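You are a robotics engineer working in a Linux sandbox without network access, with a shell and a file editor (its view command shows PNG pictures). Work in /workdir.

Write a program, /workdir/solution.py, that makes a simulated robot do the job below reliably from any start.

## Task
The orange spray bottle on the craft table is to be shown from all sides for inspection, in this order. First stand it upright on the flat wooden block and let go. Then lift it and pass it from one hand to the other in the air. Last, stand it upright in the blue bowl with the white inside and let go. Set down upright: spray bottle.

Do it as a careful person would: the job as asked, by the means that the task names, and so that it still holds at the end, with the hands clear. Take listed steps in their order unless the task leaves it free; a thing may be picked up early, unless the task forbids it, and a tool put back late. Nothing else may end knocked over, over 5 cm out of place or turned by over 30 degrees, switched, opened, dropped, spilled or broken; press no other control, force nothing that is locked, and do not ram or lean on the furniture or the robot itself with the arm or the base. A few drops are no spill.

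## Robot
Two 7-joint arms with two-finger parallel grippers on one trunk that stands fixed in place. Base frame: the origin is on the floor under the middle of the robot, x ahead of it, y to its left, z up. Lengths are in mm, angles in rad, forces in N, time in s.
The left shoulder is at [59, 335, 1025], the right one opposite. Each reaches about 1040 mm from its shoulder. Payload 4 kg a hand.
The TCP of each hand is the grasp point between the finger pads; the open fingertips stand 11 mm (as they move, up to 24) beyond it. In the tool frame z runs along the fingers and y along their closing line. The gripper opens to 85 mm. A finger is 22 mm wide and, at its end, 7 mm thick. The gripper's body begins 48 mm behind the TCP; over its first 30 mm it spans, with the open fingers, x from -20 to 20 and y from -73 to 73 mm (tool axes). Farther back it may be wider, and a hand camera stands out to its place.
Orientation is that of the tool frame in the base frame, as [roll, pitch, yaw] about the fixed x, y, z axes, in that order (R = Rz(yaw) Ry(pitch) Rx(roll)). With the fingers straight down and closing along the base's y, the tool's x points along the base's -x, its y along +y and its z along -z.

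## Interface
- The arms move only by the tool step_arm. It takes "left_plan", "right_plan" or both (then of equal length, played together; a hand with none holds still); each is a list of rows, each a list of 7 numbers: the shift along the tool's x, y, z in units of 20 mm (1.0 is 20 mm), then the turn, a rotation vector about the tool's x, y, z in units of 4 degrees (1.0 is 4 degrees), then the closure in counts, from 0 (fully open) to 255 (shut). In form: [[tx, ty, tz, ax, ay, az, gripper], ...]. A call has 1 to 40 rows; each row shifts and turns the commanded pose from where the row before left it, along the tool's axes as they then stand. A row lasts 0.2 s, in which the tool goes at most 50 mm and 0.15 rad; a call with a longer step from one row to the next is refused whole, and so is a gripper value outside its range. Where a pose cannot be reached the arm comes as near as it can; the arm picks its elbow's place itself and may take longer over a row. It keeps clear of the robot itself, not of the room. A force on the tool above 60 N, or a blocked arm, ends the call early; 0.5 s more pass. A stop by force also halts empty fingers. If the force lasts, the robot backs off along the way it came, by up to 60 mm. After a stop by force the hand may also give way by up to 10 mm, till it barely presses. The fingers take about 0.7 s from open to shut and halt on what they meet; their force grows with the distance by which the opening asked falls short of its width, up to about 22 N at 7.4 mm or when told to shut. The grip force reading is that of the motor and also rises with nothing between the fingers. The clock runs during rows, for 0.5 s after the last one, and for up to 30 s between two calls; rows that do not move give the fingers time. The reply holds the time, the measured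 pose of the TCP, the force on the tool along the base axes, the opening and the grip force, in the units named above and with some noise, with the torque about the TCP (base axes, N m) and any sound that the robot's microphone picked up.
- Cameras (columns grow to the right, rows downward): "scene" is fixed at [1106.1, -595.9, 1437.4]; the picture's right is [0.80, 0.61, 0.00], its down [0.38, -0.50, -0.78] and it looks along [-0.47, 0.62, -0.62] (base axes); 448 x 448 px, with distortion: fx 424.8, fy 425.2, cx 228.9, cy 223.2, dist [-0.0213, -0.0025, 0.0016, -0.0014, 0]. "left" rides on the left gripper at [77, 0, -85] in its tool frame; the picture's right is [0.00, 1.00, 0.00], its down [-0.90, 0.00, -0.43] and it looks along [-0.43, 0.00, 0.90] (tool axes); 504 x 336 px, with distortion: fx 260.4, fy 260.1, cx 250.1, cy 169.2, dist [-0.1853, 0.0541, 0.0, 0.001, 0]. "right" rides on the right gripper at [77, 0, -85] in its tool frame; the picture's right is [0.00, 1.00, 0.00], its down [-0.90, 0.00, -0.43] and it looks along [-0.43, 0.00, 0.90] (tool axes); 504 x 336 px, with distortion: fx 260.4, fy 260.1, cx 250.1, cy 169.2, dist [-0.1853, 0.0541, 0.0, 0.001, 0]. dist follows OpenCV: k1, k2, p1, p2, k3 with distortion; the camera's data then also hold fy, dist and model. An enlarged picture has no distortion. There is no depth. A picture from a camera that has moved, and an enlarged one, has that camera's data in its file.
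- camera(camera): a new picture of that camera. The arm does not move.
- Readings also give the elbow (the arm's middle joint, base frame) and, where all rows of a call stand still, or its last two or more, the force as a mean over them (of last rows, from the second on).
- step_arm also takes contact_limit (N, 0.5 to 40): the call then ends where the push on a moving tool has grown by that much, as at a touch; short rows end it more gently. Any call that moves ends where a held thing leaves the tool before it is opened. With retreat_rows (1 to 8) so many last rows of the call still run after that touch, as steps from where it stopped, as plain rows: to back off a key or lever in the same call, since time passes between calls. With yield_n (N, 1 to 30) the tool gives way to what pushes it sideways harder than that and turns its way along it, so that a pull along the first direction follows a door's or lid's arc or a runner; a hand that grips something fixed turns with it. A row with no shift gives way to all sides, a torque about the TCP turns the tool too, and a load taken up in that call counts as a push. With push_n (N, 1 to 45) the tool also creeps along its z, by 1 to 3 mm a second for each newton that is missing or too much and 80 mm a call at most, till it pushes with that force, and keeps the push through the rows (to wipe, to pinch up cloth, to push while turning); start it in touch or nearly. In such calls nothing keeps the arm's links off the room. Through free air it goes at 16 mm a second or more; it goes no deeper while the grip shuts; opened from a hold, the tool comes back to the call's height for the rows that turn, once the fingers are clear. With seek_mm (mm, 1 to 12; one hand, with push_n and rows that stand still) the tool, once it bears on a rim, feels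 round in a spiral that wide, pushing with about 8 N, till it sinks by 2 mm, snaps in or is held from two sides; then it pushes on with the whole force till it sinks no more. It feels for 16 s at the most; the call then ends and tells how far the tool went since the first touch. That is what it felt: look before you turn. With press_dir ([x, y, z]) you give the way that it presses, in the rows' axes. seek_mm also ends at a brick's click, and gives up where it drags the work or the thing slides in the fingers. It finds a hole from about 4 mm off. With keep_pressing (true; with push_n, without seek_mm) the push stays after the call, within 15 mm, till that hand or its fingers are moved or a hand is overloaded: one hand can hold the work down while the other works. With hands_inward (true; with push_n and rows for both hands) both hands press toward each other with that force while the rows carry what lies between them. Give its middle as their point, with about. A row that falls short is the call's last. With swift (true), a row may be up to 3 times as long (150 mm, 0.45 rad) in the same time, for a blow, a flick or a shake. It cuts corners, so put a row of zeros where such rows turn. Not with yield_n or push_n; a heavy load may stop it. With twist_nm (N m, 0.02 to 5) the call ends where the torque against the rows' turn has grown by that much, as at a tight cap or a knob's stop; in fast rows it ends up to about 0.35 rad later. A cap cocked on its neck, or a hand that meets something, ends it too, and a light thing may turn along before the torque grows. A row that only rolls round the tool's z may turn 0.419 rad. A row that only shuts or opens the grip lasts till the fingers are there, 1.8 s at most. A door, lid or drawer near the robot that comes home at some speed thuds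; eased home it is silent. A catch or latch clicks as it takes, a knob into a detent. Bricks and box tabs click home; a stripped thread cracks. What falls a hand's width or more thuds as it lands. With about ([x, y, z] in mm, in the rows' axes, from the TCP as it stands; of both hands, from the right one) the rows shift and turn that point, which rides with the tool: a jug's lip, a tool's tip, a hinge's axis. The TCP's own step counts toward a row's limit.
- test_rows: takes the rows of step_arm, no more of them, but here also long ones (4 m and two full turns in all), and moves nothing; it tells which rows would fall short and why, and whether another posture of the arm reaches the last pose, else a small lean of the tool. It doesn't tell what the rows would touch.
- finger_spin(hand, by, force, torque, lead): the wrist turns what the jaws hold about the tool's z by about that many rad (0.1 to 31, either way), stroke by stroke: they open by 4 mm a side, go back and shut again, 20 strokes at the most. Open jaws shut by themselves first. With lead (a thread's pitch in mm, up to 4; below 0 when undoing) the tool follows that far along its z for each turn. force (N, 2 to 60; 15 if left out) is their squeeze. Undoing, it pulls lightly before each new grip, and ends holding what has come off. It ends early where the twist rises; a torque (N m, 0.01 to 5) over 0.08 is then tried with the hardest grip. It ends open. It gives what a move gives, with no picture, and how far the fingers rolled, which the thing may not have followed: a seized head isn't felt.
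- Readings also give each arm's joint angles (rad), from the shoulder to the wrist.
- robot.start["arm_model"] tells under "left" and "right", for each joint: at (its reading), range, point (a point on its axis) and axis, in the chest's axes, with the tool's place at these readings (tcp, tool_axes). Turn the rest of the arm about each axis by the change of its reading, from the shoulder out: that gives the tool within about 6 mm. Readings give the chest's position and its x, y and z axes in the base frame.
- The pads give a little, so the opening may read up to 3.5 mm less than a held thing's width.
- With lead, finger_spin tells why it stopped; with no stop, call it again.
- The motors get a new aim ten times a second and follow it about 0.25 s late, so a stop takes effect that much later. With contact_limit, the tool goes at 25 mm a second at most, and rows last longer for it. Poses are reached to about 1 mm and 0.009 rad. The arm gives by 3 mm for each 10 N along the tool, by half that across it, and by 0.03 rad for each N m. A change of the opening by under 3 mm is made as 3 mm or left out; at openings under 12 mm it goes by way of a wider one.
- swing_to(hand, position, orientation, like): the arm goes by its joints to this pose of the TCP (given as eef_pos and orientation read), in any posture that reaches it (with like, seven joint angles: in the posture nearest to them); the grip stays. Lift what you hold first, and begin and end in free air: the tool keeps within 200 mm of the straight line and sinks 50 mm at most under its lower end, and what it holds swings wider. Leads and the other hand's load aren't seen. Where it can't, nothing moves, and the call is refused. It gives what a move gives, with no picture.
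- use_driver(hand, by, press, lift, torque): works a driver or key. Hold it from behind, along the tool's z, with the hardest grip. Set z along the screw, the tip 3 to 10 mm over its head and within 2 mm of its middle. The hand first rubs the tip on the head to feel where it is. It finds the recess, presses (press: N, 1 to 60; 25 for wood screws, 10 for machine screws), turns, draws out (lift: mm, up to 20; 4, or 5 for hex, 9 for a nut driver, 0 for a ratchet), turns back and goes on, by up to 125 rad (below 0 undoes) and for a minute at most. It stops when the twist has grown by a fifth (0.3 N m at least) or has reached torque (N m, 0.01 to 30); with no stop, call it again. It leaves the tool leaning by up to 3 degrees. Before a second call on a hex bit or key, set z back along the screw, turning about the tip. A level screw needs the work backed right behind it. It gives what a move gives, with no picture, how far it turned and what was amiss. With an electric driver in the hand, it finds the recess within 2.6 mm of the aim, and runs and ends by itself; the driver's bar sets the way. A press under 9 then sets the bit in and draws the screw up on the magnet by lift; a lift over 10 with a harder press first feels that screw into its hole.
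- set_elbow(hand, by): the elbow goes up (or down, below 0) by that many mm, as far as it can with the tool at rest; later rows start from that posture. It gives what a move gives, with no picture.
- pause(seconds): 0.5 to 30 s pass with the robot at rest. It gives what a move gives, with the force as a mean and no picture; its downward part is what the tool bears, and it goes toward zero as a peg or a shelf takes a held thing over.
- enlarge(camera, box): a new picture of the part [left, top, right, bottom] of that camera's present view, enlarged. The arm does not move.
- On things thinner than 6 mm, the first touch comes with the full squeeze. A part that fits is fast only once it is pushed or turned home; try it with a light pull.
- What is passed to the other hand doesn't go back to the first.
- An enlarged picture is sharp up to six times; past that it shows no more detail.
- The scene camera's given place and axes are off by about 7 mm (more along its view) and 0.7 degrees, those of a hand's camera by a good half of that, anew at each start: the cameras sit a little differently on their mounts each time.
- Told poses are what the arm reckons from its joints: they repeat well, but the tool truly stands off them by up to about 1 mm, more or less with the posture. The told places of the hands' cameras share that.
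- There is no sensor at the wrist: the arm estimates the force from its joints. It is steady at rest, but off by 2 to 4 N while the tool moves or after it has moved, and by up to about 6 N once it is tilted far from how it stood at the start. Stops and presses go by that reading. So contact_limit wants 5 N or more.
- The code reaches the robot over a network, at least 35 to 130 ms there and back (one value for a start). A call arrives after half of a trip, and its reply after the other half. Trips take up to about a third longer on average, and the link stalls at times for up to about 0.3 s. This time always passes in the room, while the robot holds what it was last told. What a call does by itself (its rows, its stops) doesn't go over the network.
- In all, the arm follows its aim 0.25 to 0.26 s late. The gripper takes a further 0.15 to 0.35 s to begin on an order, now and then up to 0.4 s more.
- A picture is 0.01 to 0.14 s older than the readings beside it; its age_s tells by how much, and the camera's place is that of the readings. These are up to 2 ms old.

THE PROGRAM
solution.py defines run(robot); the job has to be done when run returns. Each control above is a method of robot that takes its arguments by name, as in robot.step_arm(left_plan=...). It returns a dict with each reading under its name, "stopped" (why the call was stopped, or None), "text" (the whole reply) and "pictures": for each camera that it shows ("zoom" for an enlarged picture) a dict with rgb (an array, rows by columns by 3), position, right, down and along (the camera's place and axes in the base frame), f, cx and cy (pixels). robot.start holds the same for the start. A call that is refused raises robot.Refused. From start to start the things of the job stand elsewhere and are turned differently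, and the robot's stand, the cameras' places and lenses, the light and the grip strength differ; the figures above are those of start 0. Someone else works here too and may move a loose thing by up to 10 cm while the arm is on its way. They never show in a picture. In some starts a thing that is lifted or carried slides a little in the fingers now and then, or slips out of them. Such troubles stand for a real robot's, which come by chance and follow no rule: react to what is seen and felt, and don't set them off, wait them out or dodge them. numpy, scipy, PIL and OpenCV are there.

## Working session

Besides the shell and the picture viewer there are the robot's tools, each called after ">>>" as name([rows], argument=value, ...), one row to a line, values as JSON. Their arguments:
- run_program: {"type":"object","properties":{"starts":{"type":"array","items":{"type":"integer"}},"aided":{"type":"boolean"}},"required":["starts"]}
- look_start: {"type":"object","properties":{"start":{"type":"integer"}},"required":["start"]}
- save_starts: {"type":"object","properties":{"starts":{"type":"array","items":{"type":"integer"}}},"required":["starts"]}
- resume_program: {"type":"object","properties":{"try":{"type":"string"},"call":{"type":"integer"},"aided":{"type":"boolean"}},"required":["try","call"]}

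Start 0 reads:
t: 0.0
left_eef_pos: [408.3, 211.7, 1100.8]
left_orientation: [3.142, 0.0, -3.141]
left_contact_force: [0.0, 0.0, 0.0]
left_ft_torque: [0.0, 0.0, 0.0]
left_opening: 85.1
left_grip_force: 0.0
left_joint angles: [-0.148, 0.169, -0.569, 1.525, 0.093, 1.475, 2.717]
left_elbow: [125.9, 345.8, 1440.1]
right_eef_pos: [414.5, -199.7, 1090.2]
right_orientation: [3.141, 0.001, 3.14]
right_contact_force: [0.0, 0.0, 0.0]
right_ft_torque: [0.0, 0.0, 0.0]
right_opening: 85.1
right_grip_force: 0.1
right_joint angles: [-0.475, 0.326, -1.131, 1.518, 0.295, 1.482, 2.48]
right_elbow: [171.0, -397.1, 1424.9]
chest position: [-0.1, 0.0, 1024.7]
chest axes: [[1.0, -0.0002, 0.0], [0.0002, 1.0, 0.0], [0.0, 0.0, 1.0]]
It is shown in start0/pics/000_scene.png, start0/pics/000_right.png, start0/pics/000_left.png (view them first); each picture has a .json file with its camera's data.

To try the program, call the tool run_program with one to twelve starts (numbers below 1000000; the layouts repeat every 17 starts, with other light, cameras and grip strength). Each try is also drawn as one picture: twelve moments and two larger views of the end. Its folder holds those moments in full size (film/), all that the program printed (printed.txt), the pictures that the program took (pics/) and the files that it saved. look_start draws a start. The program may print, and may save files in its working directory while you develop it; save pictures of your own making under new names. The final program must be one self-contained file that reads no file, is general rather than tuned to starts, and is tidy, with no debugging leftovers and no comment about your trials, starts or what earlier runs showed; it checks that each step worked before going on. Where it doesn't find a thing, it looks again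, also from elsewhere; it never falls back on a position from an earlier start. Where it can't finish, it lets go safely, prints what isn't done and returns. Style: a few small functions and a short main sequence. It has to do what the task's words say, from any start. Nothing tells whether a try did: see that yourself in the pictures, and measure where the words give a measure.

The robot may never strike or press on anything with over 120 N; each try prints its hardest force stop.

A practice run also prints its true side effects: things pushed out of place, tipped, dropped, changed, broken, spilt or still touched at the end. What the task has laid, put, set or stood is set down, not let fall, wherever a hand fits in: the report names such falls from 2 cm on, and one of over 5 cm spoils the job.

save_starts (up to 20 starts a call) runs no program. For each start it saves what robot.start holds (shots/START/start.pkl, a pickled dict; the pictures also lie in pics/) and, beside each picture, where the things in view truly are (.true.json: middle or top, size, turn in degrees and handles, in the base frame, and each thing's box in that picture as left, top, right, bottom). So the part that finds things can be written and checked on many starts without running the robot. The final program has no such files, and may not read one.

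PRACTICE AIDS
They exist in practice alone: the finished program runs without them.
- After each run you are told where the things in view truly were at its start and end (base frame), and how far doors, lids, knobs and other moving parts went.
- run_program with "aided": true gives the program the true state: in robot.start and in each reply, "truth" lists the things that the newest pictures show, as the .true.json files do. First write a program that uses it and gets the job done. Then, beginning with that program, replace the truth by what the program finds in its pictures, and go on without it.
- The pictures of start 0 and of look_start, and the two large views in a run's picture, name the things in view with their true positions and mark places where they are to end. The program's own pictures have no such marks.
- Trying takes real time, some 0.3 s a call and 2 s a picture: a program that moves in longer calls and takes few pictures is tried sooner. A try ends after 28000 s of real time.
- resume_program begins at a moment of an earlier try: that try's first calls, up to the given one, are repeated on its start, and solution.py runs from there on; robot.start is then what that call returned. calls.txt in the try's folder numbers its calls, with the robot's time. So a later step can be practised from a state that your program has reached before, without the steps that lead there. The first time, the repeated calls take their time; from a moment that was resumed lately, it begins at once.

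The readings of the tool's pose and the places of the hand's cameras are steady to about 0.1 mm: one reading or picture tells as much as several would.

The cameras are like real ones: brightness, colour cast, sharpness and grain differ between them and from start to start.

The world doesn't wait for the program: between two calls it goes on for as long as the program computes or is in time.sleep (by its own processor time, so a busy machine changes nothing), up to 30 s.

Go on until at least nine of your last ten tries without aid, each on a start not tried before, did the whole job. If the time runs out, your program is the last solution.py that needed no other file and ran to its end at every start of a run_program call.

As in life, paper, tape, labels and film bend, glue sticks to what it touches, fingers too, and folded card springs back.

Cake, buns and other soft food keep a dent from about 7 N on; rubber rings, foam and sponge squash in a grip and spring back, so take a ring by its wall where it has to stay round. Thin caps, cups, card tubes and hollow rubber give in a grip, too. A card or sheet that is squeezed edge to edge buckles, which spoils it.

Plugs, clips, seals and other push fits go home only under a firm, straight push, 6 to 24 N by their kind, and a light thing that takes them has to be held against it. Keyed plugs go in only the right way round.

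```bash
cd /workdir; ls -laR . | head -50; cat start0/pics/*.json; nproc; free -g; python3 -V; pip list 2>/dev/null
```

```text
.:
total 16
drwxr-xr-x  4 agent agent 4096 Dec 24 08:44 .
drwxr-xr-x 22 root  root  4096 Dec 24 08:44 ..
drwxr-xr-x  2 agent agent 4096 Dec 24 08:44 pics
drwxr-xr-x  3 agent agent 4096 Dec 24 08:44 start0

./pics:
total 8
drwxr-xr-x 2 agent agent 4096 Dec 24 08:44 .
drwxr-xr-x 4 agent agent 4096 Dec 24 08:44 ..

./start0:
total 12
drwxr-xr-x 3 agent agent 4096 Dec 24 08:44 .
drwxr-xr-x 4 agent agent 4096 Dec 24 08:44 ..
drwxr-xr-x 2 agent agent 4096 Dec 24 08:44 pics

./start0/pics:
total 712
drwxr-xr-x 2 agent agent   4096 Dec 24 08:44 .
drwxr-xr-x 3 agent agent   4096 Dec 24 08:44 ..
-rw-r--r-- 1 agent agent    265 Jan  1  1970 000_left.json
-rw-r--r-- 1 agent agent 236429 Jan  1  1970 000_left.png
-rw-r--r-- 1 agent agent    268 Jan  1  1970 000_right.json
-rw-r--r-- 1 agent agent 217075 Jan  1  1970 000_right.png
-rw-r--r-- 1 agent agent    277 Jan  1  1970 000_scene.json
-rw-r--r-- 1 agent agent 250314 Jan  1  1970 000_scene.png
{"position": [332.3, 211.5, 1185.4], "right": [0.001, 1.0, 0.0015], "down": [0.9029, -0.0015, 0.4299], "along": [0.4299, 0.001, -0.9029], "f": 260.4, "cx": 250.1, "cy": 169.2, "fy": 260.1, "dist": [-0.1853, 0.0541, 0.0, 0.001, 0], "model": "radial", "age_s": 0.032}{"position": [337.3, -199.6, 1174.3], "right": [0.0018, 1.0, 0.0018], "down": [0.9021, -0.0025, 0.4314], "along": [0.4314, 0.0008, -0.9021], "f": 260.4, "cx": 250.1, "cy": 169.2, "fy": 260.1, "dist": [-0.1853, 0.0541, 0.0, 0.001, 0], "model": "radial", "age_s": 0.017}{"position": [1106.1, -595.9, 1437.4], "right": [0.7955, 0.6059, 0.0], "down": [0.3776, -0.4957, -0.7821], "along": [-0.4739, 0.6222, -0.6231], "f": 424.8, "cx": 228.9, "cy": 223.2, "fy": 425.2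, "dist": [-0.0213, -0.0025, 0.0016, -0.0014, 0], "model": "radial", "age_s": 0.125}2
               total        used        free      shared  buff/cache   available
Mem:               3           0           3           0           0           3
Swap:              0           0           0
Python 3.13.15
```

View /workdir/start0/pics/000_scene.png

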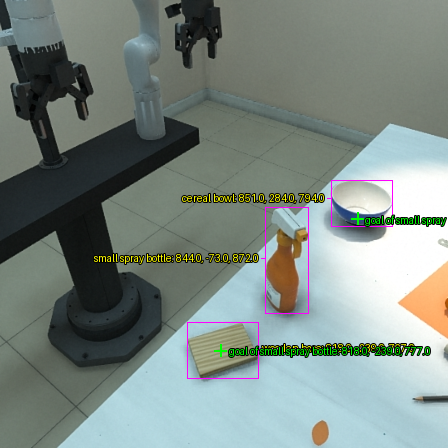

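View /workdir/start0/pics/000_right.png

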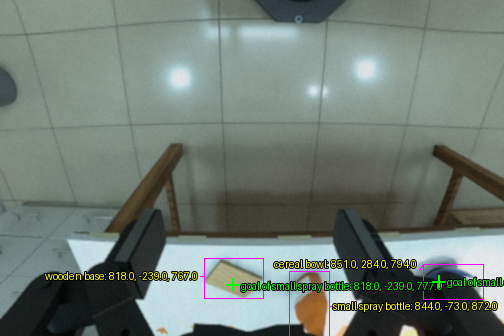

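View /workdir/start0/pics/000_left.png

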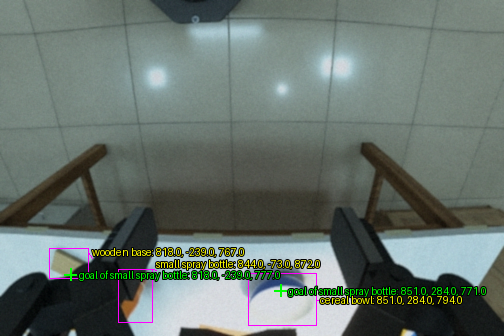

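>>> save_starts(starts=[0,1,2,3,4,5,6,7,8,9,10,11,12,13,14,15,16])

```text
shots/0: start.pkl, pics/000_scene.true.json, pics/000_right.true.json, pics/000_left.true.json
shots/1: start.pkl, pics/000_scene.true.json, pics/000_right.true.json, pics/000_left.true.json
shots/2: start.pkl, pics/000_scene.true.json, pics/000_right.true.json, pics/000_left.true.json
shots/3: start.pkl, pics/000_scene.true.json, pics/000_right.true.json, pics/000_left.true.json
shots/4: start.pkl, pics/000_scene.true.json, pics/000_right.true.json, pics/000_left.true.json
shots/5: start.pkl, pics/000_scene.true.json, pics/000_right.true.json, pics/000_left.true.json
shots/6: start.pkl, pics/000_scene.true.json, pics/000_right.true.json, pics/000_left.true.json
shots/7: start.pkl, pics/000_scene.true.json, pics/000_right.true.json, pics/000_left.true.json
shots/8: start.pkl, pics/000_scene.true.json, pics/000_right.true.json, pics/000_left.true.json
shots/9: start.pkl, pics/000_scene.true.json, pics/000_right.true.json, pics/000_left.true.json
shots/10: start.pkl, pics/000_scene.true.json, pics/000_right.true.json, pics/000_left.true.json
shots/11: start.pkl, pics/000_scene.true.json, pics/000_right.true.json, pics/000_left.true.json
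shots/12: start.pkl, pics/000_scene.true.json, pics/000_right.true.json, pics/000_left.true.json
shots/13: start.pkl, pics/000_scene.true.json, pics/000_right.true.json, pics/000_left.true.json
shots/14: start.pkl, pics/000_scene.true.json, pics/000_right.true.json, pics/000_left.true.json
shots/15: start.pkl, pics/000_scene.true.json, pics/000_right.true.json, pics/000_left.true.json
shots/16: start.pkl, pics/000_scene.true.json, pics/000_right.true.json, pics/000_left.true.json
```

```bash
cd /workdir; ls -R shots | head -40; cat shots/0/pics/*.true.json; python3 -c "
import pickle
d=pickle.load(open('shots/0/start.pkl','rb'))
for k,v in d.items():
    if k=='pictures':
        for c,p in v.items(): print(c,{a:(b if a!='rgb' else b.shape) for a,b in p.items()})
    else: print(k,':',v)
import cv2,scipy,numpy;print(cv2.__version__,scipy.__version__,numpy.__version__)
"
```

```text
shots:
0
1
10
11
12
13
14
15
16
2
3
4
5
6
7
8
9

shots/0:
pics
start.pkl

shots/0/pics:
000_left.json
000_left.png
000_left.true.json
000_right.json
000_right.png
000_right.true.json
000_scene.json
000_scene.png
000_scene.true.json

shots/1:
pics
start.pkl

shots/1/pics:
000_left.json
{"time_s": 0.0, "things": [{"name": "small spray bottle", "centre": [844.0, -73.0, 872.0], "size": [99.0, 52.0, 225.0], "yaw": 149.0, "tilt": 0, "foot_top_z": [760.0, 985.0], "box": [118, 269, 152, 322]}, {"name": "wooden base", "centre": [818.0, -239.0, 767.0], "size": [110.0, 80.0, 14.0], "yaw": -123.0, "tilt": 0, "foot_top_z": [760.0, 774.0], "box": [49, 248, 88, 278]}, {"name": "cereal bowl", "centre": [851.0, 284.0, 794.0], "size": [150.0, 148.0, 68.0], "yaw": 163.0, "tilt": 0, "foot_top_z": [760.0, 828.0], "box": [248, 273, 316, 325]}]}{"time_s": 0.0, "things": [{"name": "small spray bottle", "centre": [844.0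, -73.0, 872.0], "size": [99.0, 52.0, 225.0], "yaw": 149.0, "tilt": 0, "foot_top_z": [760.0, 985.0], "box": [289, 271, 329, 341]}, {"name": "wooden base", "centre": [818.0, -239.0, 767.0], "size": [110.0, 80.0, 14.0], "yaw": -123.0, "tilt": 0, "foot_top_z": [760.0, 774.0], "box": [204, 258, 263, 298]}, {"name": "cereal bowl", "centre": [851.0, 284.0, 794.0], "size": [150.0, 148.0, 68.0], "yaw": 163.0, "tilt": 0, "foot_top_z": [760.0, 828.0], "box": [423, 264, 483, 299]}]}{"time_s": 0.0, "things": [{"name": "small spray bottle", "centre": [844.0, -73.0, 872.0], "size": [99.0, 52.0, 225.0], "yaw": 149.0, "tilt": 0, "foot_top_z": [760.0, 985.0], "box": [265, 207, 308, 313]}, {"name": "wooden base", "centre": [818.0, -239.0, 767.0], "size": [110.0, 80.0, 14.0], "yaw": -123.0, "tilt": 0, "foot_top_z": [760.0, 774.0], "box": [187, 322, 258, 378]}, {"name": "cereal bowl", "centre": [851.0, 284.0, 794.0], "size": [150.0, 148.0, 68.0], "yaw": 163.0, "tilt": 0, "foot_top_z": [760.0, 828.0], "box": [331, 180, 392, 226]}]}stopped : None
text : t: 0.0
left_eef_pos: [408.3, 211.7, 1100.8]
left_orientation: [3.142, 0.0, -3.141]
left_contact_force: [0.0, 0.0, 0.0]
left_ft_torque: [0.0, 0.0, 0.0]
left_opening: 85.1
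left_grip_force: 0.0
left_joint angles: [-0.148, 0.169, -0.569, 1.525, 0.093, 1.475, 2.717]
left_elbow: [125.9, 345.8, 1440.1]
right_eef_pos: [414.5, -199.7, 1090.2]
right_orientation: [3.141, 0.001, 3.14]
right_contact_force: [0.0, 0.0, 0.0]
right_ft_torque: [0.0, 0.0, 0.0]
right_opening: 85.1
right_grip_force: 0.1
right_joint angles: [-0.475, 0.326, -1.131, 1.518, 0.295, 1.482, 2.48]
right_elbow: [171.0, -397.1, 1424.9]
chest position: [-0.1, 0.0, 1024.7]
chest axes: [[1.0, -0.0002, 0.0], [0.0002, 1.0, 0.0], [0.0, 0.0, 1.0]]
t : 0.0
left_eef_pos : [408.3, 211.7, 1100.8]
left_orientation : [3.142, 0.0, -3.141]
left_contact_force : [0.0, 0.0, 0.0]
left_ft_torque : [0.0, 0.0, 0.0]
left_opening : 85.1
left_grip_force : 0.0
left_joint angles : [-0.148, 0.169, -0.569, 1.525, 0.093, 1.475, 2.717]
left_elbow : [125.9, 345.8, 1440.1]
right_eef_pos : [414.5, -199.7, 1090.2]
right_orientation : [3.141, 0.001, 3.14]
right_contact_force : [0.0, 0.0, 0.0]
right_ft_torque : [0.0, 0.0, 0.0]
right_opening : 85.1
right_grip_force : 0.1
right_joint angles : [-0.475, 0.326, -1.131, 1.518, 0.295, 1.482, 2.48]
right_elbow : [171.0, -397.1, 1424.9]
chest position : [-0.1, 0.0, 1024.7]
chest axes : [[1.0, -0.0002, 0.0], [0.0002, 1.0, 0.0], [0.0, 0.0, 1.0]]
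scene {'position': array([1106.1, -595.9, 1437.4]), 'right': array([0.7955, 0.6059, 0.    ]), 'down': array([ 0.3776, -0.4957, -0.7821]), 'along': array([-0.4739,  0.6222, -0.6231]), 'f': 424.8, 'cx': 228.9, 'cy': 223.2, 'fy': 425.2, 'dist': array([-0.0213, -0.0025,  0.0016, -0.0014,  0.    ]), 'model': 'radial', 'age_s': 0.125, 'rgb': (448, 448, 3)}
right {'position': array([ 337.3, -199.6, 1174.3]), 'right': array([0.0018, 1.    , 0.0018]), 'down': array([ 0.9021, -0.0025,  0.4314]), 'along': array([ 4.314e-01,  8.000e-04, -9.021e-01]), 'f': 260.4, 'cx': 250.1, 'cy': 169.2, 'fy': 260.1, 'dist': array([-0.1853,  0.0541,  0.    ,  0.001 ,  0.    ]), 'model': 'radial', 'age_s': 0.017, 'rgb': (336, 504, 3)}
left {'position': array([ 332.3,  211.5, 1185.4]), 'right': array([0.001 , 1.    , 0.0015]), 'down': array([ 0.9029, -0.0015,  0.4299]), 'along': array([ 0.4299,  0.001 , -0.9029]), 'f': 260.4, 'cx': 250.1, 'cy': 169.2, 'fy': 260.1, 'dist': array([-0.1853,  0.0541,  0.    ,  0.001 ,  0.    ]), 'model': 'radial', 'age_s': 0.032, 'rgb': (336, 504, 3)}
arm_model : {'left': {'at': [-0.14853, 0.16965, -0.56985, 1.52507, 0.09198, 1.47428, 2.71765], 'range': [[-3.05433, 3.05433], [-2.19911, 2.19911], [-3.05433, 3.05433], [0.03491, 2.53073], [-3.05433, 3.05433], [-2.04204, 2.04204], [-3.05433, 3.05433]], 'point': [[60.0, 330.0, -128.4], [59.2, 335.3, 0.0], [93.4, 346.9, 207.4], [125.9, 346.3, 415.3], [312.5, 255.2, 395.7], [408.5, 211.8, 385.4], [408.4, 211.7, 217.9]], 'axis': [[0.0, 0.0, -1.0], [-0.148, 0.989, 0.0], [0.1669, 0.025, 0.9857], [0.4012, 0.9115, -0.0911], [0.9073, -0.4091, -0.097], [0.411, 0.9116, 0.0003], [-0.0005, 0.0005, -1.0]], 'slides': [False, False, False, False, False, False, False], 'tcp': [408.3, 211.8, 75.9], 'tool_axes': [[-1.0, -0.0004, 0.0005], [-0.0004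, 1.0, 0.0005], [-0.0005, 0.0005, -1.0]]}, 'right': {'at': [-0.47543, 0.3255, -1.1308, 1.51896, 0.29514, 1.48231, 2.47994], 'range': [[-3.05433, 3.05433], [-2.19911, 2.19911], [-3.05433, 3.05433], [0.03491, 2.53073], [-3.05433, 3.05433], [-2.04204, 2.04204], [-3.05433, 3.05433]], 'point': [[60.0, -330.0, -128.4], [57.5, -334.8, 0.0], [114.5, -371.2, 199.3], [170.7, -397.1, 400.5], [331.0, -264.8, 384.2], [414.2, -199.9, 375.0], [414.3, -199.6, 207.5]], 'axis': [[0.0, 0.0, 1.0], [0.4577, 0.8891, 0.0], [-0.2844, 0.1464, -0.9475], [-0.5673, 0.771, 0.2894], [-0.7865, -0.6114, 0.087], [-0.6137, 0.7895, -0.0004], [-0.0014, -0.0006, 1.0]], 'slides': [False, False, False, False, False, False, False], 'tcp': [414.5, -199.6, 65.5], 'tool_axes': [[-1.0, 0.0008, -0.0014], [0.0008, 1.0, 0.0006], [0.0014, 0.0006, -1.0]]}}
4.12.0 1.16.1 2.3.5
```

```bash
cd /workdir; cat > /tmp/a.py <<'E'
import pickle,json,numpy as np,cv2
from PIL import Image
ims=[]
for s in range(17):
    d=pickle.load(open(f'shots/{s}/start.pkl','rb'))
    th={}
    for c in ['scene','left','right']:
        for t in json.load(open(f'shots/{s}/pics/000_{c}.true.json'))['things']: th[t['name']]=t
    print(s,d['left_eef_pos'],d['right_eef_pos'],d['chest position'],d['chest axes'][0],d['pictures']['scene']['position'],d['pictures']['scene']['along'],d['pictures']['scene']['f'])
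    for t in th.values(): print('    ',t['name'],t['centre'],t['size'],t['yaw'],t['tilt'],t['foot_top_z'])
    im=d['pictures']['scene']['rgb'].copy();cv2.putText(im,str(s),(5,440),0,1,(255,0,0),2)
    ims.append(im)
ims.append(ims[0]*0)
for k in range(2):
    Image.fromarray(np.vstack([np.hstack(ims[k*9+i*3:k*9+i*3+3]) for i in range(3)])).save(f'/tmp/m{k}.png')
E
python3 /tmp/a.py
```

```text
0 [408.3, 211.7, 1100.8] [414.5, -199.7, 1090.2] [-0.1, 0.0, 1024.7] [1.0, -0.0002, 0.0] [1106.1 -595.9 1437.4] [-0.4739  0.6222 -0.6231] 424.8
     small spray bottle [844.0, -73.0, 872.0] [99.0, 52.0, 225.0] 149.0 0 [760.0, 985.0]
     wooden base [818.0, -239.0, 767.0] [110.0, 80.0, 14.0] -123.0 0 [760.0, 774.0]
     cereal bowl [851.0, 284.0, 794.0] [150.0, 148.0, 68.0] 163.0 0 [760.0, 828.0]
1 [394.4, 237.2, 1174.6] [367.7, -79.7, 1173.4] [0.1, 0.1, 1024.8] [1.0, -0.0002, 0.0] [1162.  -238.2 1653. ] [-0.5091  0.325  -0.797 ] 378.9
     small spray bottle [769.0, 133.0, 872.0] [99.0, 52.0, 225.0] 69.0 0 [760.0, 985.0]
     wooden base [907.0, -108.0, 767.0] [110.0, 80.0, 14.0] 131.0 0 [760.0, 774.0]
     cereal bowl [803.0, 299.0, 794.0] [150.0, 148.0, 68.0] 91.0 0 [760.0, 828.0]
2 [386.6, 249.0, 1156.4] [450.4, -602.1, 1051.9] [0.1, -0.1, 1024.9] [1.0, 0.0, 0.0] [ 810.1  672.1 1638.3] [-0.2061 -0.6415 -0.7389] 400.0
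     small spray bottle [749.0, 2.0, 872.0] [99.0, 52.0, 225.0] -39.0 0 [760.0, 985.0]
     wooden base [913.0, 35.0, 767.0] [110.0, 80.0, 14.0] -33.0 0 [760.0, 774.0]
     cereal bowl [771.0, 325.0, 794.0] [150.0, 148.0, 68.0] -142.0 0 [760.0, 828.0]
3 [439.5, 135.0, 1076.1] [392.2, -239.1, 1127.7] [0.0, 0.0, 1024.6] [1.0, -0.0002, 0.0] [ 720.6 -666.3 1541.5] [-0.1482  0.6662 -0.7309] 431.2
     small spray bottle [756.0, -135.0, 872.0] [99.0, 52.0, 225.0] -154.0 0 [760.0, 985.0]
     wooden base [756.0, -275.0, 767.0] [110.0, 80.0, 14.0] 43.0 0 [760.0, 774.0]
     cereal bowl [829.0, 120.0, 794.0] [150.0, 148.0, 68.0] -10.0 0 [760.0, 828.0]Traceback (most recent call last):
  File "/tmp/a.py", line 10, in <module>
    for t in th.values(): print('    ',t['name'],t['centre'],t['size'],t['yaw'],t['tilt'],t['foot_top_z'])
                                                             ~^^^^^^^^
KeyError: 'size'
```

View /tmp/m0.png

```text
The path /tmp/m0.png does not exist. Please provide a valid path.
```

View /tmp/m1.png

```text
The path /tmp/m1.png does not exist. Please provide a valid path.
```

```bash
cd /workdir; sed -i "s/print('    ',t\['name'\].*/print('    ',[v for k,v in t.items() if k!='box'])/" /tmp/a.py; python3 /tmp/a.py
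```

```text
0 [408.3, 211.7, 1100.8] [414.5, -199.7, 1090.2] [-0.1, 0.0, 1024.7] [1.0, -0.0002, 0.0] [1106.1 -595.9 1437.4] [-0.4739  0.6222 -0.6231] 424.8
     ['small spray bottle', [844.0, -73.0, 872.0], [99.0, 52.0, 225.0], 149.0, 0, [760.0, 985.0]]
     ['wooden base', [818.0, -239.0, 767.0], [110.0, 80.0, 14.0], -123.0, 0, [760.0, 774.0]]
     ['cereal bowl', [851.0, 284.0, 794.0], [150.0, 148.0, 68.0], 163.0, 0, [760.0, 828.0]]
1 [394.4, 237.2, 1174.6] [367.7, -79.7, 1173.4] [0.1, 0.1, 1024.8] [1.0, -0.0002, 0.0] [1162.  -238.2 1653. ] [-0.5091  0.325  -0.797 ] 378.9
     ['small spray bottle', [769.0, 133.0, 872.0], [99.0, 52.0, 225.0], 69.0, 0, [760.0, 985.0]]
     ['wooden base', [907.0, -108.0, 767.0], [110.0, 80.0, 14.0], 131.0, 0, [760.0, 774.0]]
     ['cereal bowl', [803.0, 299.0, 794.0], [150.0, 148.0, 68.0], 91.0, 0, [760.0, 828.0]]
2 [386.6, 249.0, 1156.4] [450.4, -602.1, 1051.9] [0.1, -0.1, 1024.9] [1.0, 0.0, 0.0] [ 810.1  672.1 1638.3] [-0.2061 -0.6415 -0.7389] 400.0
     ['small spray bottle', [749.0, 2.0, 872.0], [99.0, 52.0, 225.0], -39.0, 0, [760.0, 985.0]]
     ['wooden base', [913.0, 35.0, 767.0], [110.0, 80.0, 14.0], -33.0, 0, [760.0, 774.0]]
     ['cereal bowl', [771.0, 325.0, 794.0], [150.0, 148.0, 68.0], -142.0, 0, [760.0, 828.0]]
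3 [439.5, 135.0, 1076.1] [392.2, -239.1, 1127.7] [0.0, 0.0, 1024.6] [1.0, -0.0002, 0.0] [ 720.6 -666.3 1541.5] [-0.1482  0.6662 -0.7309] 431.2
     ['small spray bottle', [756.0, -135.0, 872.0], [99.0, 52.0, 225.0], -154.0, 0, [760.0, 985.0]]
     ['wooden base', [756.0, -275.0, 767.0], [110.0, 80.0, 14.0], 43.0, 0, [760.0, 774.0]]
     ['cereal bowl', [829.0, 120.0, 794.0], [150.0, 148.0, 68.0], -10.0, 0, [760.0, 828.0]]
     ['small spray bottle trigger', [783.0, -122.0, 940.0], [[789.0, -119.0, 935.0]], 'turns', [-0.44, 0.9, 0.0], [779.0, -124.0, 963.0], -0.0, [0.0, 20.0]]
4 [397.4, 231.3, 1149.4] [438.9, -137.1, 1111.3] [0.1, 0.0, 1024.8] [1.0, -0.0002, 0.0] [1193.8 -457.7 1529.5] [-0.4683  0.5495 -0.6919] 371.5
     ['small spray bottle', [805.0, 65.0, 872.0], [99.0, 52.0, 225.0], 36.0, 0, [760.0, 985.0]]
     ['wooden base', [919.0, -153.0, 767.0], [110.0, 80.0, 14.0], 131.0, 0, [760.0, 774.0]]
     ['cereal bowl', [925.0, 509.0, 794.0], [150.0, 148.0, 68.0], 35.0, 0, [760.0, 828.0]]
     ['small spray bottle trigger', [780.0, 47.0, 940.0], [[775.0, 43.0, 935.0]], 'turns', [0.58, -0.81, 0.0], [784.0, 49.0, 963.0], -0.0, [0.0, 20.0]]
5 [406.9, 214.0, 1163.7] [362.7, -100.0, 1139.8] [0.2, -0.1, 1024.9] [1.0, -0.0002, 0.0] [ 927.3  732.1 1590.7] [-0.2731 -0.6295 -0.7274] 432.5
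     ['small spray bottle', [899.0, 58.0, 872.0], [99.0, 52.0, 225.0], 13.0, 0, [760.0, 985.0]]
     ['wooden base', [801.0, -283.0, 767.0], [110.0, 80.0, 14.0], -126.0, 0, [760.0, 774.0]]
     ['cereal bowl', [878.0, 373.0, 794.0], [150.0, 148.0, 68.0], 32.0, 0, [760.0, 828.0]]
6 [436.4, 324.2, 1121.2] [448.9, -100.1, 1108.8] [0.1, -0.1, 1024.8] [1.0, -0.0002, 0.0] [ 793.5 -400.3 1592.6] [-0.2214  0.5805 -0.7835] 430.4
     ['small spray bottle', [715.0, 101.0, 872.0], [99.0, 52.0, 225.0], -87.0, 0, [760.0, 985.0]]
     ['wooden base', [793.0, -81.0, 767.0], [110.0, 80.0, 14.0], -4.0, 0, [760.0, 774.0]]
     ['cereal bowl', [784.0, 352.0, 794.0], [150.0, 148.0, 68.0], 28.0, 0, [760.0, 828.0]]
7 [391.2, 241.1, 1108.9] [372.9, -48.1, 1115.8] [-0.1, 0.2, 1024.8] [1.0, -0.0002, 0.0] [1047.9  856.9 1800.5] [-0.3739 -0.6082 -0.7002] 593.5
     ['small spray bottle', [794.0, 108.0, 872.0], [99.0, 52.0, 225.0], 13.0, 0, [760.0, 985.0]]
     ['wooden base', [736.0, -8.0, 767.0], [110.0, 80.0, 14.0], -161.0, 0, [760.0, 774.0]]
     ['cereal bowl', [697.0, 312.0, 794.0], [150.0, 148.0, 68.0], 16.0, 0, [760.0, 828.0]]
     ['small spray bottle trigger', [764.0, 101.0, 940.0], [[757.0, 99.0, 935.0]], 'turns', [0.23, -0.97, 0.0], [768.0, 102.0, 963.0], -0.0, [0.0, 20.0]]
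8 [480.5, 254.1, 1074.3] [356.2, -124.3, 1157.2] [0.1, -0.1, 1025.0] [1.0, -0.0002, 0.0] [ 869.3  475.1 1674.5] [-0.2535 -0.4882 -0.8351] 421.7
     ['small spray bottle', [882.0, 35.0, 872.0], [99.0, 52.0, 225.0], 180.0, 0, [760.0, 985.0]]
     ['wooden base', [744.0, -233.0, 767.0], [110.0, 80.0, 14.0], -9.0, 0, [760.0, 774.0]]
     ['cereal bowl', [841.0, 268.0, 794.0], [150.0, 148.0, 68.0], -99.0, 0, [760.0, 828.0]]
9 [415.8, 195.7, 1091.1] [433.4, -153.5, 1088.3] [0.0, -0.2, 1024.7] [1.0, -0.0002, 0.0] [ 988.9 1180.7 1750.4] [-0.2174 -0.7366 -0.6404] 593.5
     ['small spray bottle', [724.0, 12.0, 872.0], [99.0, 52.0, 225.0], 90.0, 0, [760.0, 985.0]]
     ['wooden base', [886.0, -175.0, 767.0], [110.0, 80.0, 14.0], 72.0, 0, [760.0, 774.0]]
     ['cereal bowl', [869.0, 473.0, 794.0], [150.0, 148.0, 68.0], 70.0, 0, [760.0, 828.0]]
     ['small spray bottle trigger', [724.0, -18.0, 940.0], [[724.0, -25.0, 935.0]], 'turns', [1.0, 0.01, 0.0], [724.0, -14.0, 963.0], -0.0, [0.0, 20.0]]
10 [420.1, 186.4, 1156.2] [449.1, -99.0, 1074.3] [-0.1, -0.1, 1024.7] [1.0, -0.0002, 0.0] [ 754.3  673.8 1691.7] [-0.1507 -0.5754 -0.8039] 416.5
     ['small spray bottle', [845.0, 92.0, 872.0], [99.0, 52.0, 225.0], 136.0, 0, [760.0, 985.0]]
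     ['wooden base', [765.0, -297.0, 767.0], [110.0, 80.0, 14.0], -111.0, 0, [760.0, 774.0]]
     ['cereal bowl', [706.0, 411.0, 794.0], [150.0, 148.0, 68.0], 86.0, 0, [760.0, 828.0]]
11 [438.1, 139.8, 1141.3] [474.3, -265.6, 1086.4] [-0.0, 0.1, 1024.7] [1.0, -0.0002, 0.0] [1043.2 -492.6 1558.8] [-0.4462  0.4948 -0.7457] 419.8
     ['small spray bottle', [920.0, 3.0, 872.0], [99.0, 52.0, 225.0], -92.0, 0, [760.0, 985.0]]
     ['wooden base', [887.0, -142.0, 767.0], [110.0, 80.0, 14.0], -43.0, 0, [760.0, 774.0]]
     ['cereal bowl', [749.0, 84.0, 794.0], [150.0, 148.0, 68.0], -79.0, 0, [760.0, 828.0]]
12 [412.7, 202.8, 1081.5] [440.9, -130.3, 1133.7] [0.1, 0.2, 1024.7] [1.0, -0.0002, 0.0] [ 844.1  785.6 1512.7] [-0.2079 -0.7103 -0.6725] 445.8
     ['small spray bottle', [856.0, 78.0, 872.0], [99.0, 52.0, 225.0], -39.0, 0, [760.0, 985.0]]
     ['wooden base', [721.0, -173.0, 767.0], [110.0, 80.0, 14.0], -102.0, 0, [760.0, 774.0]]
     ['cereal bowl', [774.0, 380.0, 794.0], [150.0, 148.0, 68.0], 121.0, 0, [760.0, 828.0]]
13 [360.3, 108.3, 1177.6] [398.0, -229.3, 1125.1] [-0.0, 0.1, 1025.0] [1.0, -0.0002, 0.0] [ 879.4 -717.5 1439.9] [-0.2854  0.7297 -0.6214] 413.0
     ['small spray bottle', [758.0, -181.0, 872.0], [99.0, 52.0, 225.0], -111.0, 0, [760.0, 985.0]]
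     ['wooden base', [722.0, -318.0, 767.0], [110.0, 80.0, 14.0], -88.0, 0, [760.0, 774.0]]
     ['cereal bowl', [869.0, 248.0, 794.0], [150.0, 148.0, 68.0], -7.0, 0, [760.0, 828.0]]
     ['small spray bottle trigger', [769.0, -153.0, 940.0], [[772.0, -146.0, 935.0]], 'turns', [-0.93, 0.37, 0.0], [768.0, -157.0, 963.0], -0.0, [0.0, 20.0]]
14 [442.1, 126.2, 1080.7] [407.7, -212.6, 1128.7] [0.0, 0.1, 1024.8] [1.0, 0.0, 0.0] [ 612.7  527.  1470.6] [ 0.0429 -0.7426 -0.6684] 498.4
     ['small spray bottle', [888.0, -94.0, 872.0], [99.0, 52.0, 225.0], -31.0, 0, [760.0, 985.0]]
     ['wooden base', [723.0, -267.0, 767.0], [110.0, 80.0, 14.0], 97.0, 0, [760.0, 774.0]]
     ['cereal bowl', [755.0, 72.0, 794.0], [150.0, 148.0, 68.0], 38.0, 0, [760.0, 828.0]]
15 [433.5, 152.8, 1129.0] [437.8, -143.0, 1099.1] [-0.3, 0.1, 1024.8] [1.0, -0.0002, 0.0] [1402.2 -694.8 1671.8] [-0.5607  0.5448 -0.6235] 593.5
     ['small spray bottle', [778.0, 55.0, 872.0], [99.0, 52.0, 225.0], -16.0, 0, [760.0, 985.0]]
     ['wooden base', [826.0, -262.0, 767.0], [110.0, 80.0, 14.0], 88.0, 0, [760.0, 774.0]]
     ['cereal bowl', [853.0, 228.0, 794.0], [150.0, 148.0, 68.0], -54.0, 0, [760.0, 828.0]]
     ['small spray bottle trigger', [748.0, 63.0, 940.0], [[742.0, 65.0, 935.0]], 'turns', [-0.27, -0.96, 0.0], [752.0, 62.0, 963.0], -0.0, [0.0, 20.0]]
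16 [411.6, 205.1, 1109.2] [352.0, -134.0, 1175.7] [-0.0, 0.0, 1024.8] [1.0, 0.0, 0.0] [ 986.7 -688.2 1429.5] [-0.3864  0.6992 -0.6015] 417.3
     ['small spray bottle', [855.0, 0.0, 872.0], [99.0, 52.0, 225.0], 132.0, 0, [760.0, 985.0]]
     ['wooden base', [885.0, -215.0, 767.0], [110.0, 80.0, 14.0], -156.0, 0, [760.0, 774.0]]
     ['cereal bowl', [822.0, 295.0, 794.0], [150.0, 148.0, 68.0], 116.0, 0, [760.0, 828.0]]
```

View /tmp/m0.png

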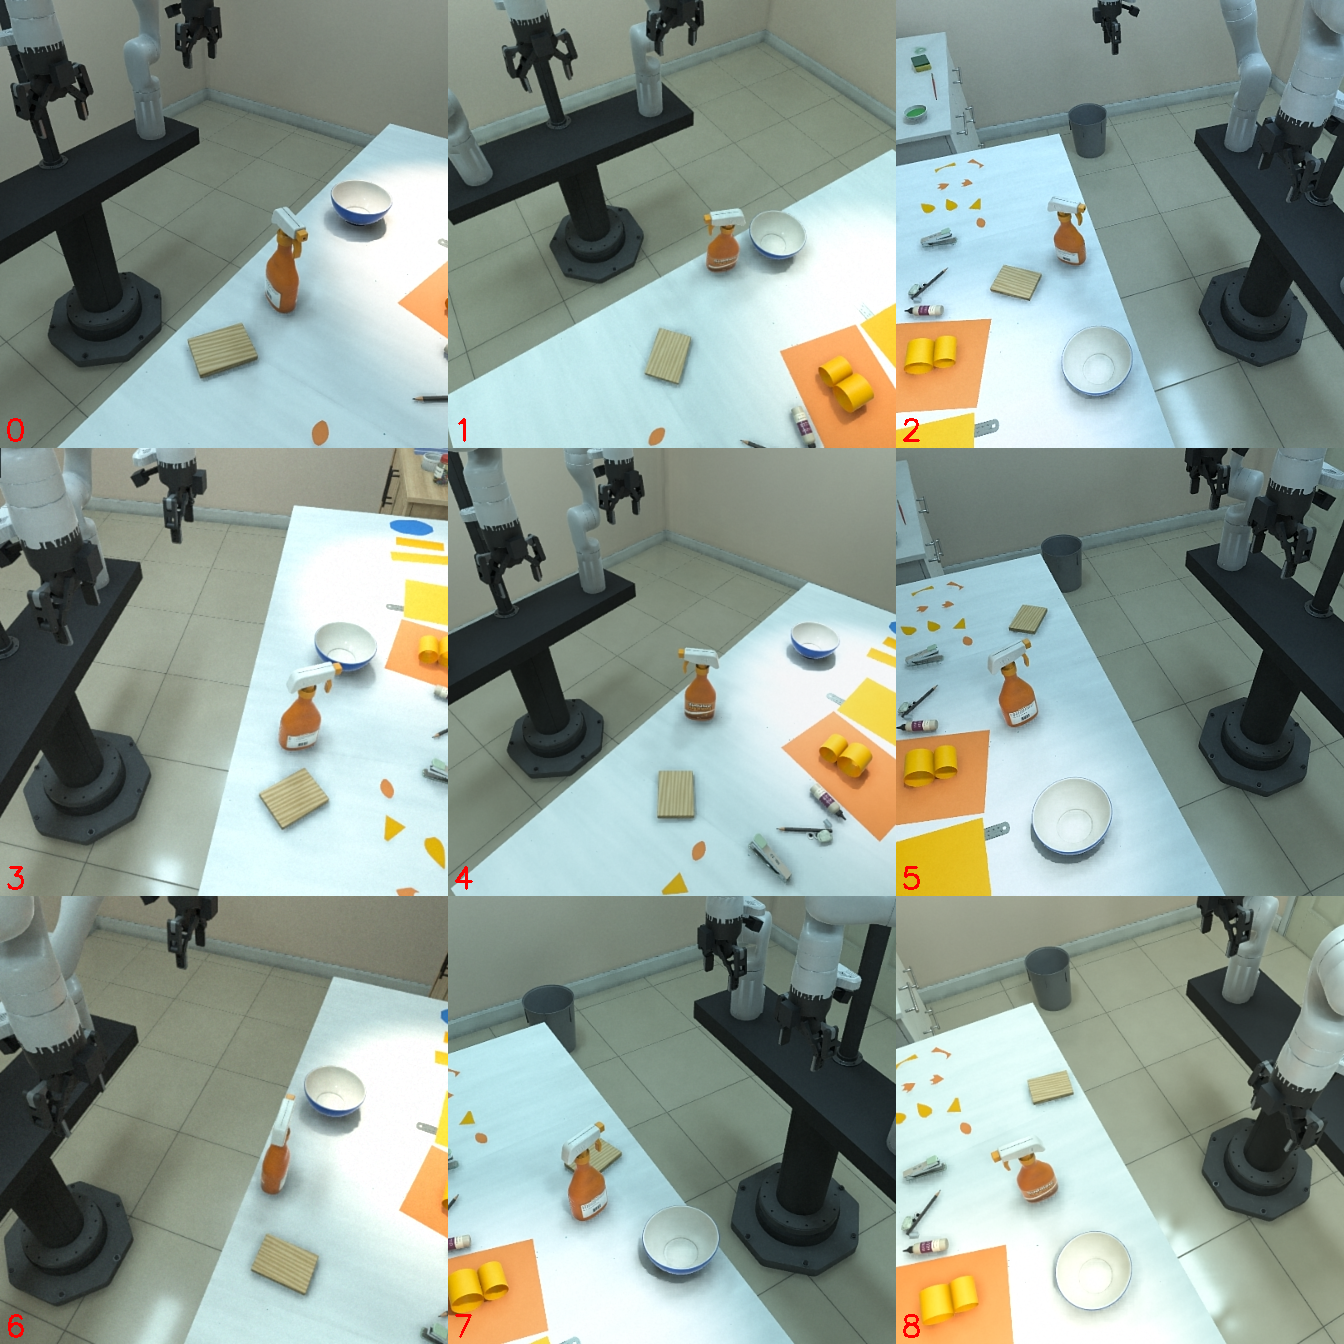

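View /tmp/m1.png

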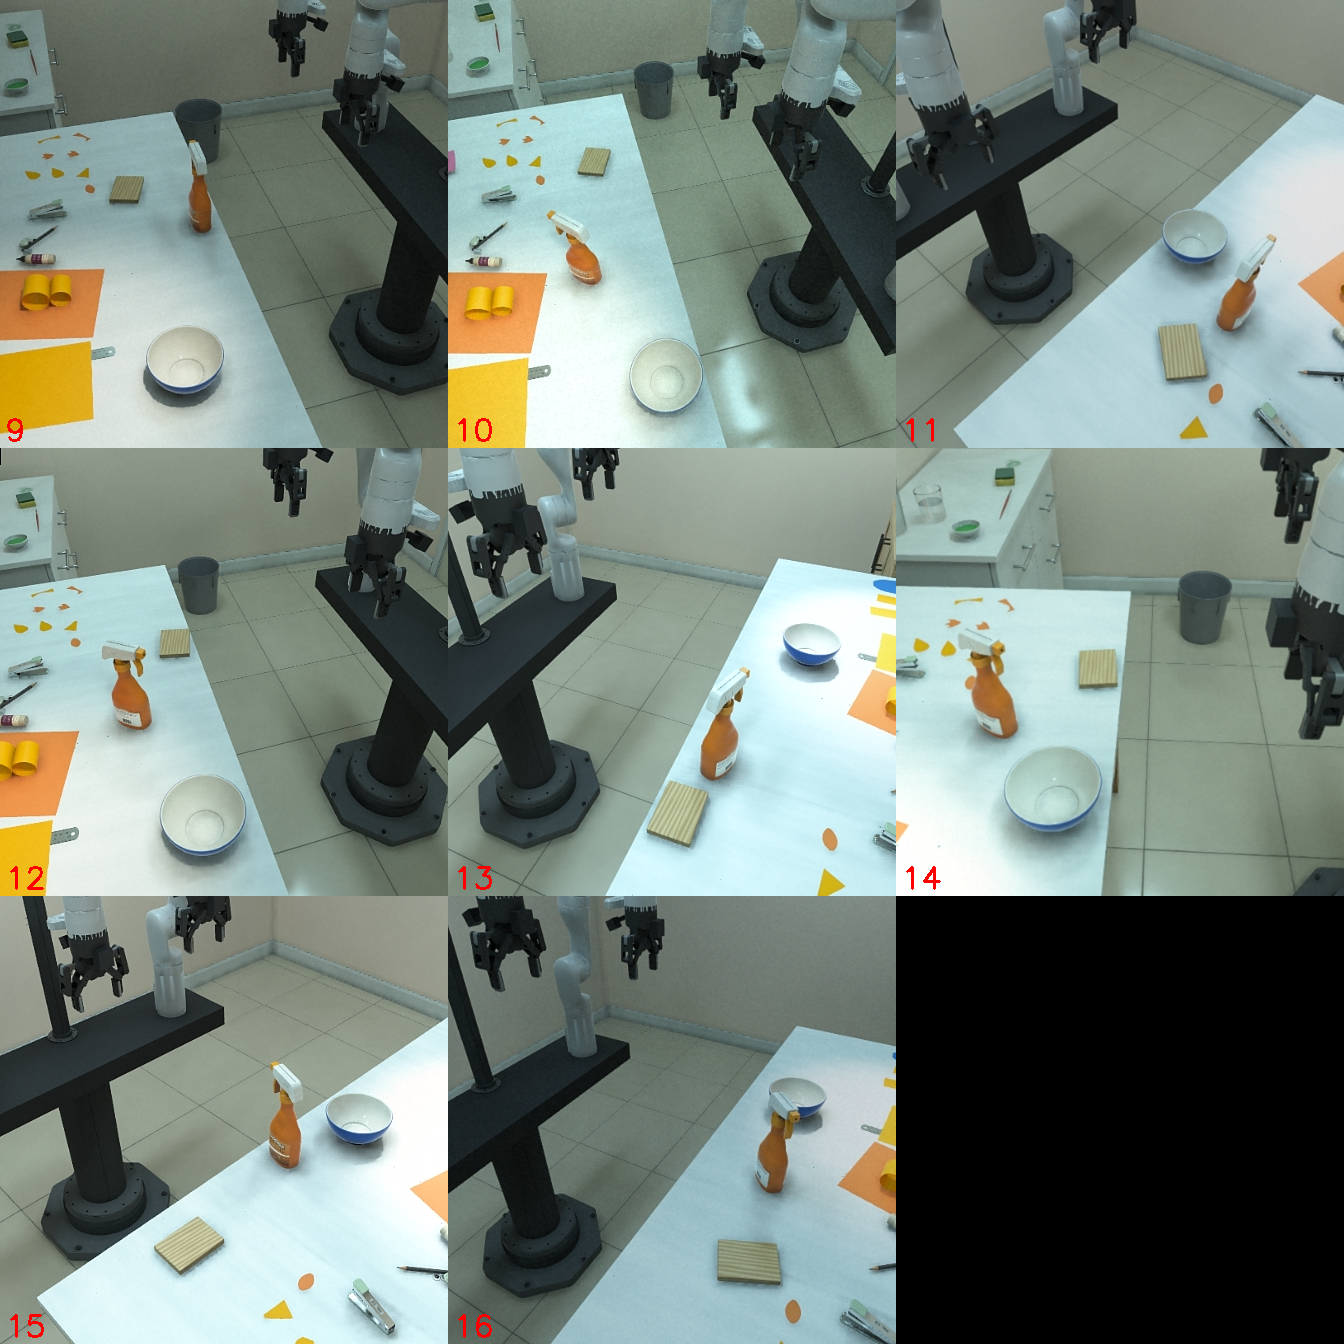

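```bash
cd /workdir; mkdir -p dev; cat > dev/base0.py <<'E'
import time, pickle
import numpy as np, cv2
from scipy.spatial.transform import Rotation as Rot

def pose(r,h): return np.array(r[h+'_eef_pos'],float), Rot.from_euler('xyz',r[h+'_orientation']).as_matrix()
def frame(az,pitch=0.):
    z=np.array([np.cos(az)*np.cos(pitch),np.sin(az)*np.cos(pitch),-np.sin(pitch)])
    y=np.array([np.sin(az),-np.cos(az),0.])
    return np.column_stack([np.cross(y,z),y,z])
def rows(p0,R0,p1,R1,g,step=35,turn=.12):
    rv=Rot.from_matrix(R0.T@R1).as_rotvec()
    n=int(max(1,np.ceil(np.linalg.norm(p1-p0)/step),np.ceil(np.linalg.norm(rv)/turn)))
    out=[];R=R0
    for i in range(n):
        out.append([*(R.T@(p1-p0)/n/20),*(np.degrees(rv)/n/4),g]); R=R@Rot.from_rotvec(rv/n).as_matrix()
    return [[float(v) for v in r] for r in out]
class A:
    def __init__(s,robot): s.robot=robot; s.r=robot.start; s.g={'left':0,'right':0}
    def go(s,h,p,R,step=35,turn=.12,**k):
        rr=rows(*pose(s.r,h),np.array(p,float),R,s.g[h],step,turn)
        for i in range(0,len(rr),40):
            s.r=s.robot.step_arm(**{h+'_plan':rr[i:i+40]},**k)
        q,Q=pose(s.r,h)
        print('go',h,'t',s.r['t'],np.round(p),'err',np.round(q-p,1),np.round(Rot.from_matrix(Q@R.T).as_rotvec(),3),s.r['stopped'],s.r[h+'_contact_force'],s.r[h+'_ft_torque'],s.r[h+'_opening'],s.r[h+'_joint angles'])
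    def grip(s,h,g):
        s.g[h]=g; s.r=s.robot.step_arm(**{h+'_plan':[[0,0,0,0,0,0,g]]*3})
        print('grip',h,g,'t',s.r['t'],s.r[h+'_opening'],s.r[h+'_grip_force'],s.r[h+'_contact_force'],s.r['stopped'])
    def swing(s,h,p,R,**k):
        s.r=s.robot.swing_to(hand=h,position=[float(v) for v in p],orientation=Rot.from_matrix(R).as_euler('xyz').tolist(),**k)
        print('swing',s.r['t'],s.r[h+'_eef_pos'],s.r[h+'_joint angles'],s.r[h+'_elbow'])
def thing(r,n): 
    for t in r.get('truth',[]):
        if t['name']==n: return t
E
cat dev/base0.py > solution.py; cat >> solution.py <<'E'
def run(robot):
    a=A(robot)
    print(robot.start['truth'])
    b=thing(robot.start,'small spray bottle'); c=np.array(b['centre']); yaw=np.radians(b['yaw'])
    shots=[]
    def snap(h):
        r=robot.camera(camera=h); shots.append((dict(r['pictures'][h]),r['truth']))
        bx=thing(r,'small spray bottle')['box']
        r=robot.enlarge(camera=h,box=[max(0,bx[0]-15),max(0,bx[1]-10),min(504,bx[2]+15),min(336,bx[3]+10)]); shots.append((dict(r['pictures']['zoom']),r['truth']))
        print({k:v if k!='rgb' else v.shape for k,v in r['pictures']['zoom'].items()})
    a.swing('right',[520,-200,1000],frame(0,.3))
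    a.swing('left',[520,400,1000],frame(0,.3))
    print(a.r['text']); print(a.r.keys())
    for az,d,z,pit in [(0,200,860,-.15),(0,100,860,-.3),(np.pi/2,200,900,0),(np.pi/2,100,880,-.1)]:
        R=frame(az,pit); p=c-d*np.array([np.cos(az),np.sin(az),0]); p[2]=z
        a.go('right',p,R); snap('right')
    print(a.r['text']); print(a.r.keys(), a.r['pictures'].keys(), type(a.r['pictures']))
    rr=rows(*pose(a.r,'right'),np.array([1200,0,900.]),frame(0),0,100,.5)
    r=robot.test_rows(right_plan=rr); print(r)
    pickle.dump(shots,open('shots.pkl','wb'))
E
```

```text
(no output)
```

>>> run_program(starts=[9], aided=true)

```text
start 9: the program crashed; ended at 0 s after 1 calls; force stops 0; side effects: none; picture: runs/002_start9/film.png
truly, at the start (base frame, mm): small spray bottle middle [724.0, 12.0, 872.0], turned 90.0 degrees; wooden base middle [886.0, -175.0, 767.0], turned 72.0 degrees; cereal bowl middle [869.0, 473.0, 794.0], turned 70.0 degrees; small spray bottle trigger middle [724.0, -18.0, 940.0], turned to -0.0 degrees (shut 0.0, open 20.0)
truly, at the end (base frame, mm): small spray bottle middle [724.0, 12.0, 872.0], turned 90.0 degrees; wooden base middle [886.0, -175.0, 767.0], turned 72.0 degrees; cereal bowl middle [869.0, 473.0, 794.0], turned 70.0 degrees; small spray bottle trigger middle [724.0, -18.0, 940.0], turned to -0.0 degrees (shut 0.0, open 20.0)
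truly, parts that move: small spray bottle trigger turns from 0 (shut) to 20 (open) degrees: -0 at the start, -0 to -0 on the way, -0 at the end
[{'name': 'small spray bottle', 'centre': [724.0, 12.0, 872.0], 'size': [99.0, 52.0, 225.0], 'yaw': 90.0, 'tilt': 0, 'foot_top_z': [760.0, 985.0]}, {'name': 'wooden base', 'centre': [886.0, -175.0, 767.0], 'size': [110.0, 80.0, 14.0], 'yaw': 72.0, 'tilt': 0, 'foot_top_z': [760.0, 774.0]}, {'name': 'cereal bowl', 'centre': [869.0, 473.0, 794.0], 'size': [150.0, 148.0, 68.0], 'yaw': 70.0, 'tilt': 0, 'foot_top_z': [760.0, 828.0]}, {'name': 'small spray bottle trigger', 'centre': [724.0, -18.0, 940.0], 'handles': [[724.0, -25.0, 935.0]], 'moves': 'turns', 'axis': [1.0, 0.01, 0.0], 'pivot': [724.0, -14.0, 963.0], 'now': -0.0, 'shut_open': [0.0, 20.0]}]
Traceback (most recent call last):
  File "solution.py", line 44, in run
    a.swing('right',[520,-200,1000],frame(0,.3))
    ~~~~~~~^^^^^^^^^^^^^^^^^^^^^^^^^^^^^^^^^^^^^
  File "solution.py", line 29, in swing
    s.r=s.robot.swing_to(hand=h,position=[float(v) for v in p],orientation=Rot.from_matrix(R).as_euler('xyz').tolist(),**k)
        ~~~~~~~~~~~~~~~~^^^^^^^^^^^^^^^^^^^^^^^^^^^^^^^^^^^^^^^^^^^^^^^^^^^^^^^^^^^^^^^^^^^^^^^^^^^^^^^^^^^^^^^^^^^^^^^^^^^
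Refused: it found no way there; nothing moved
```

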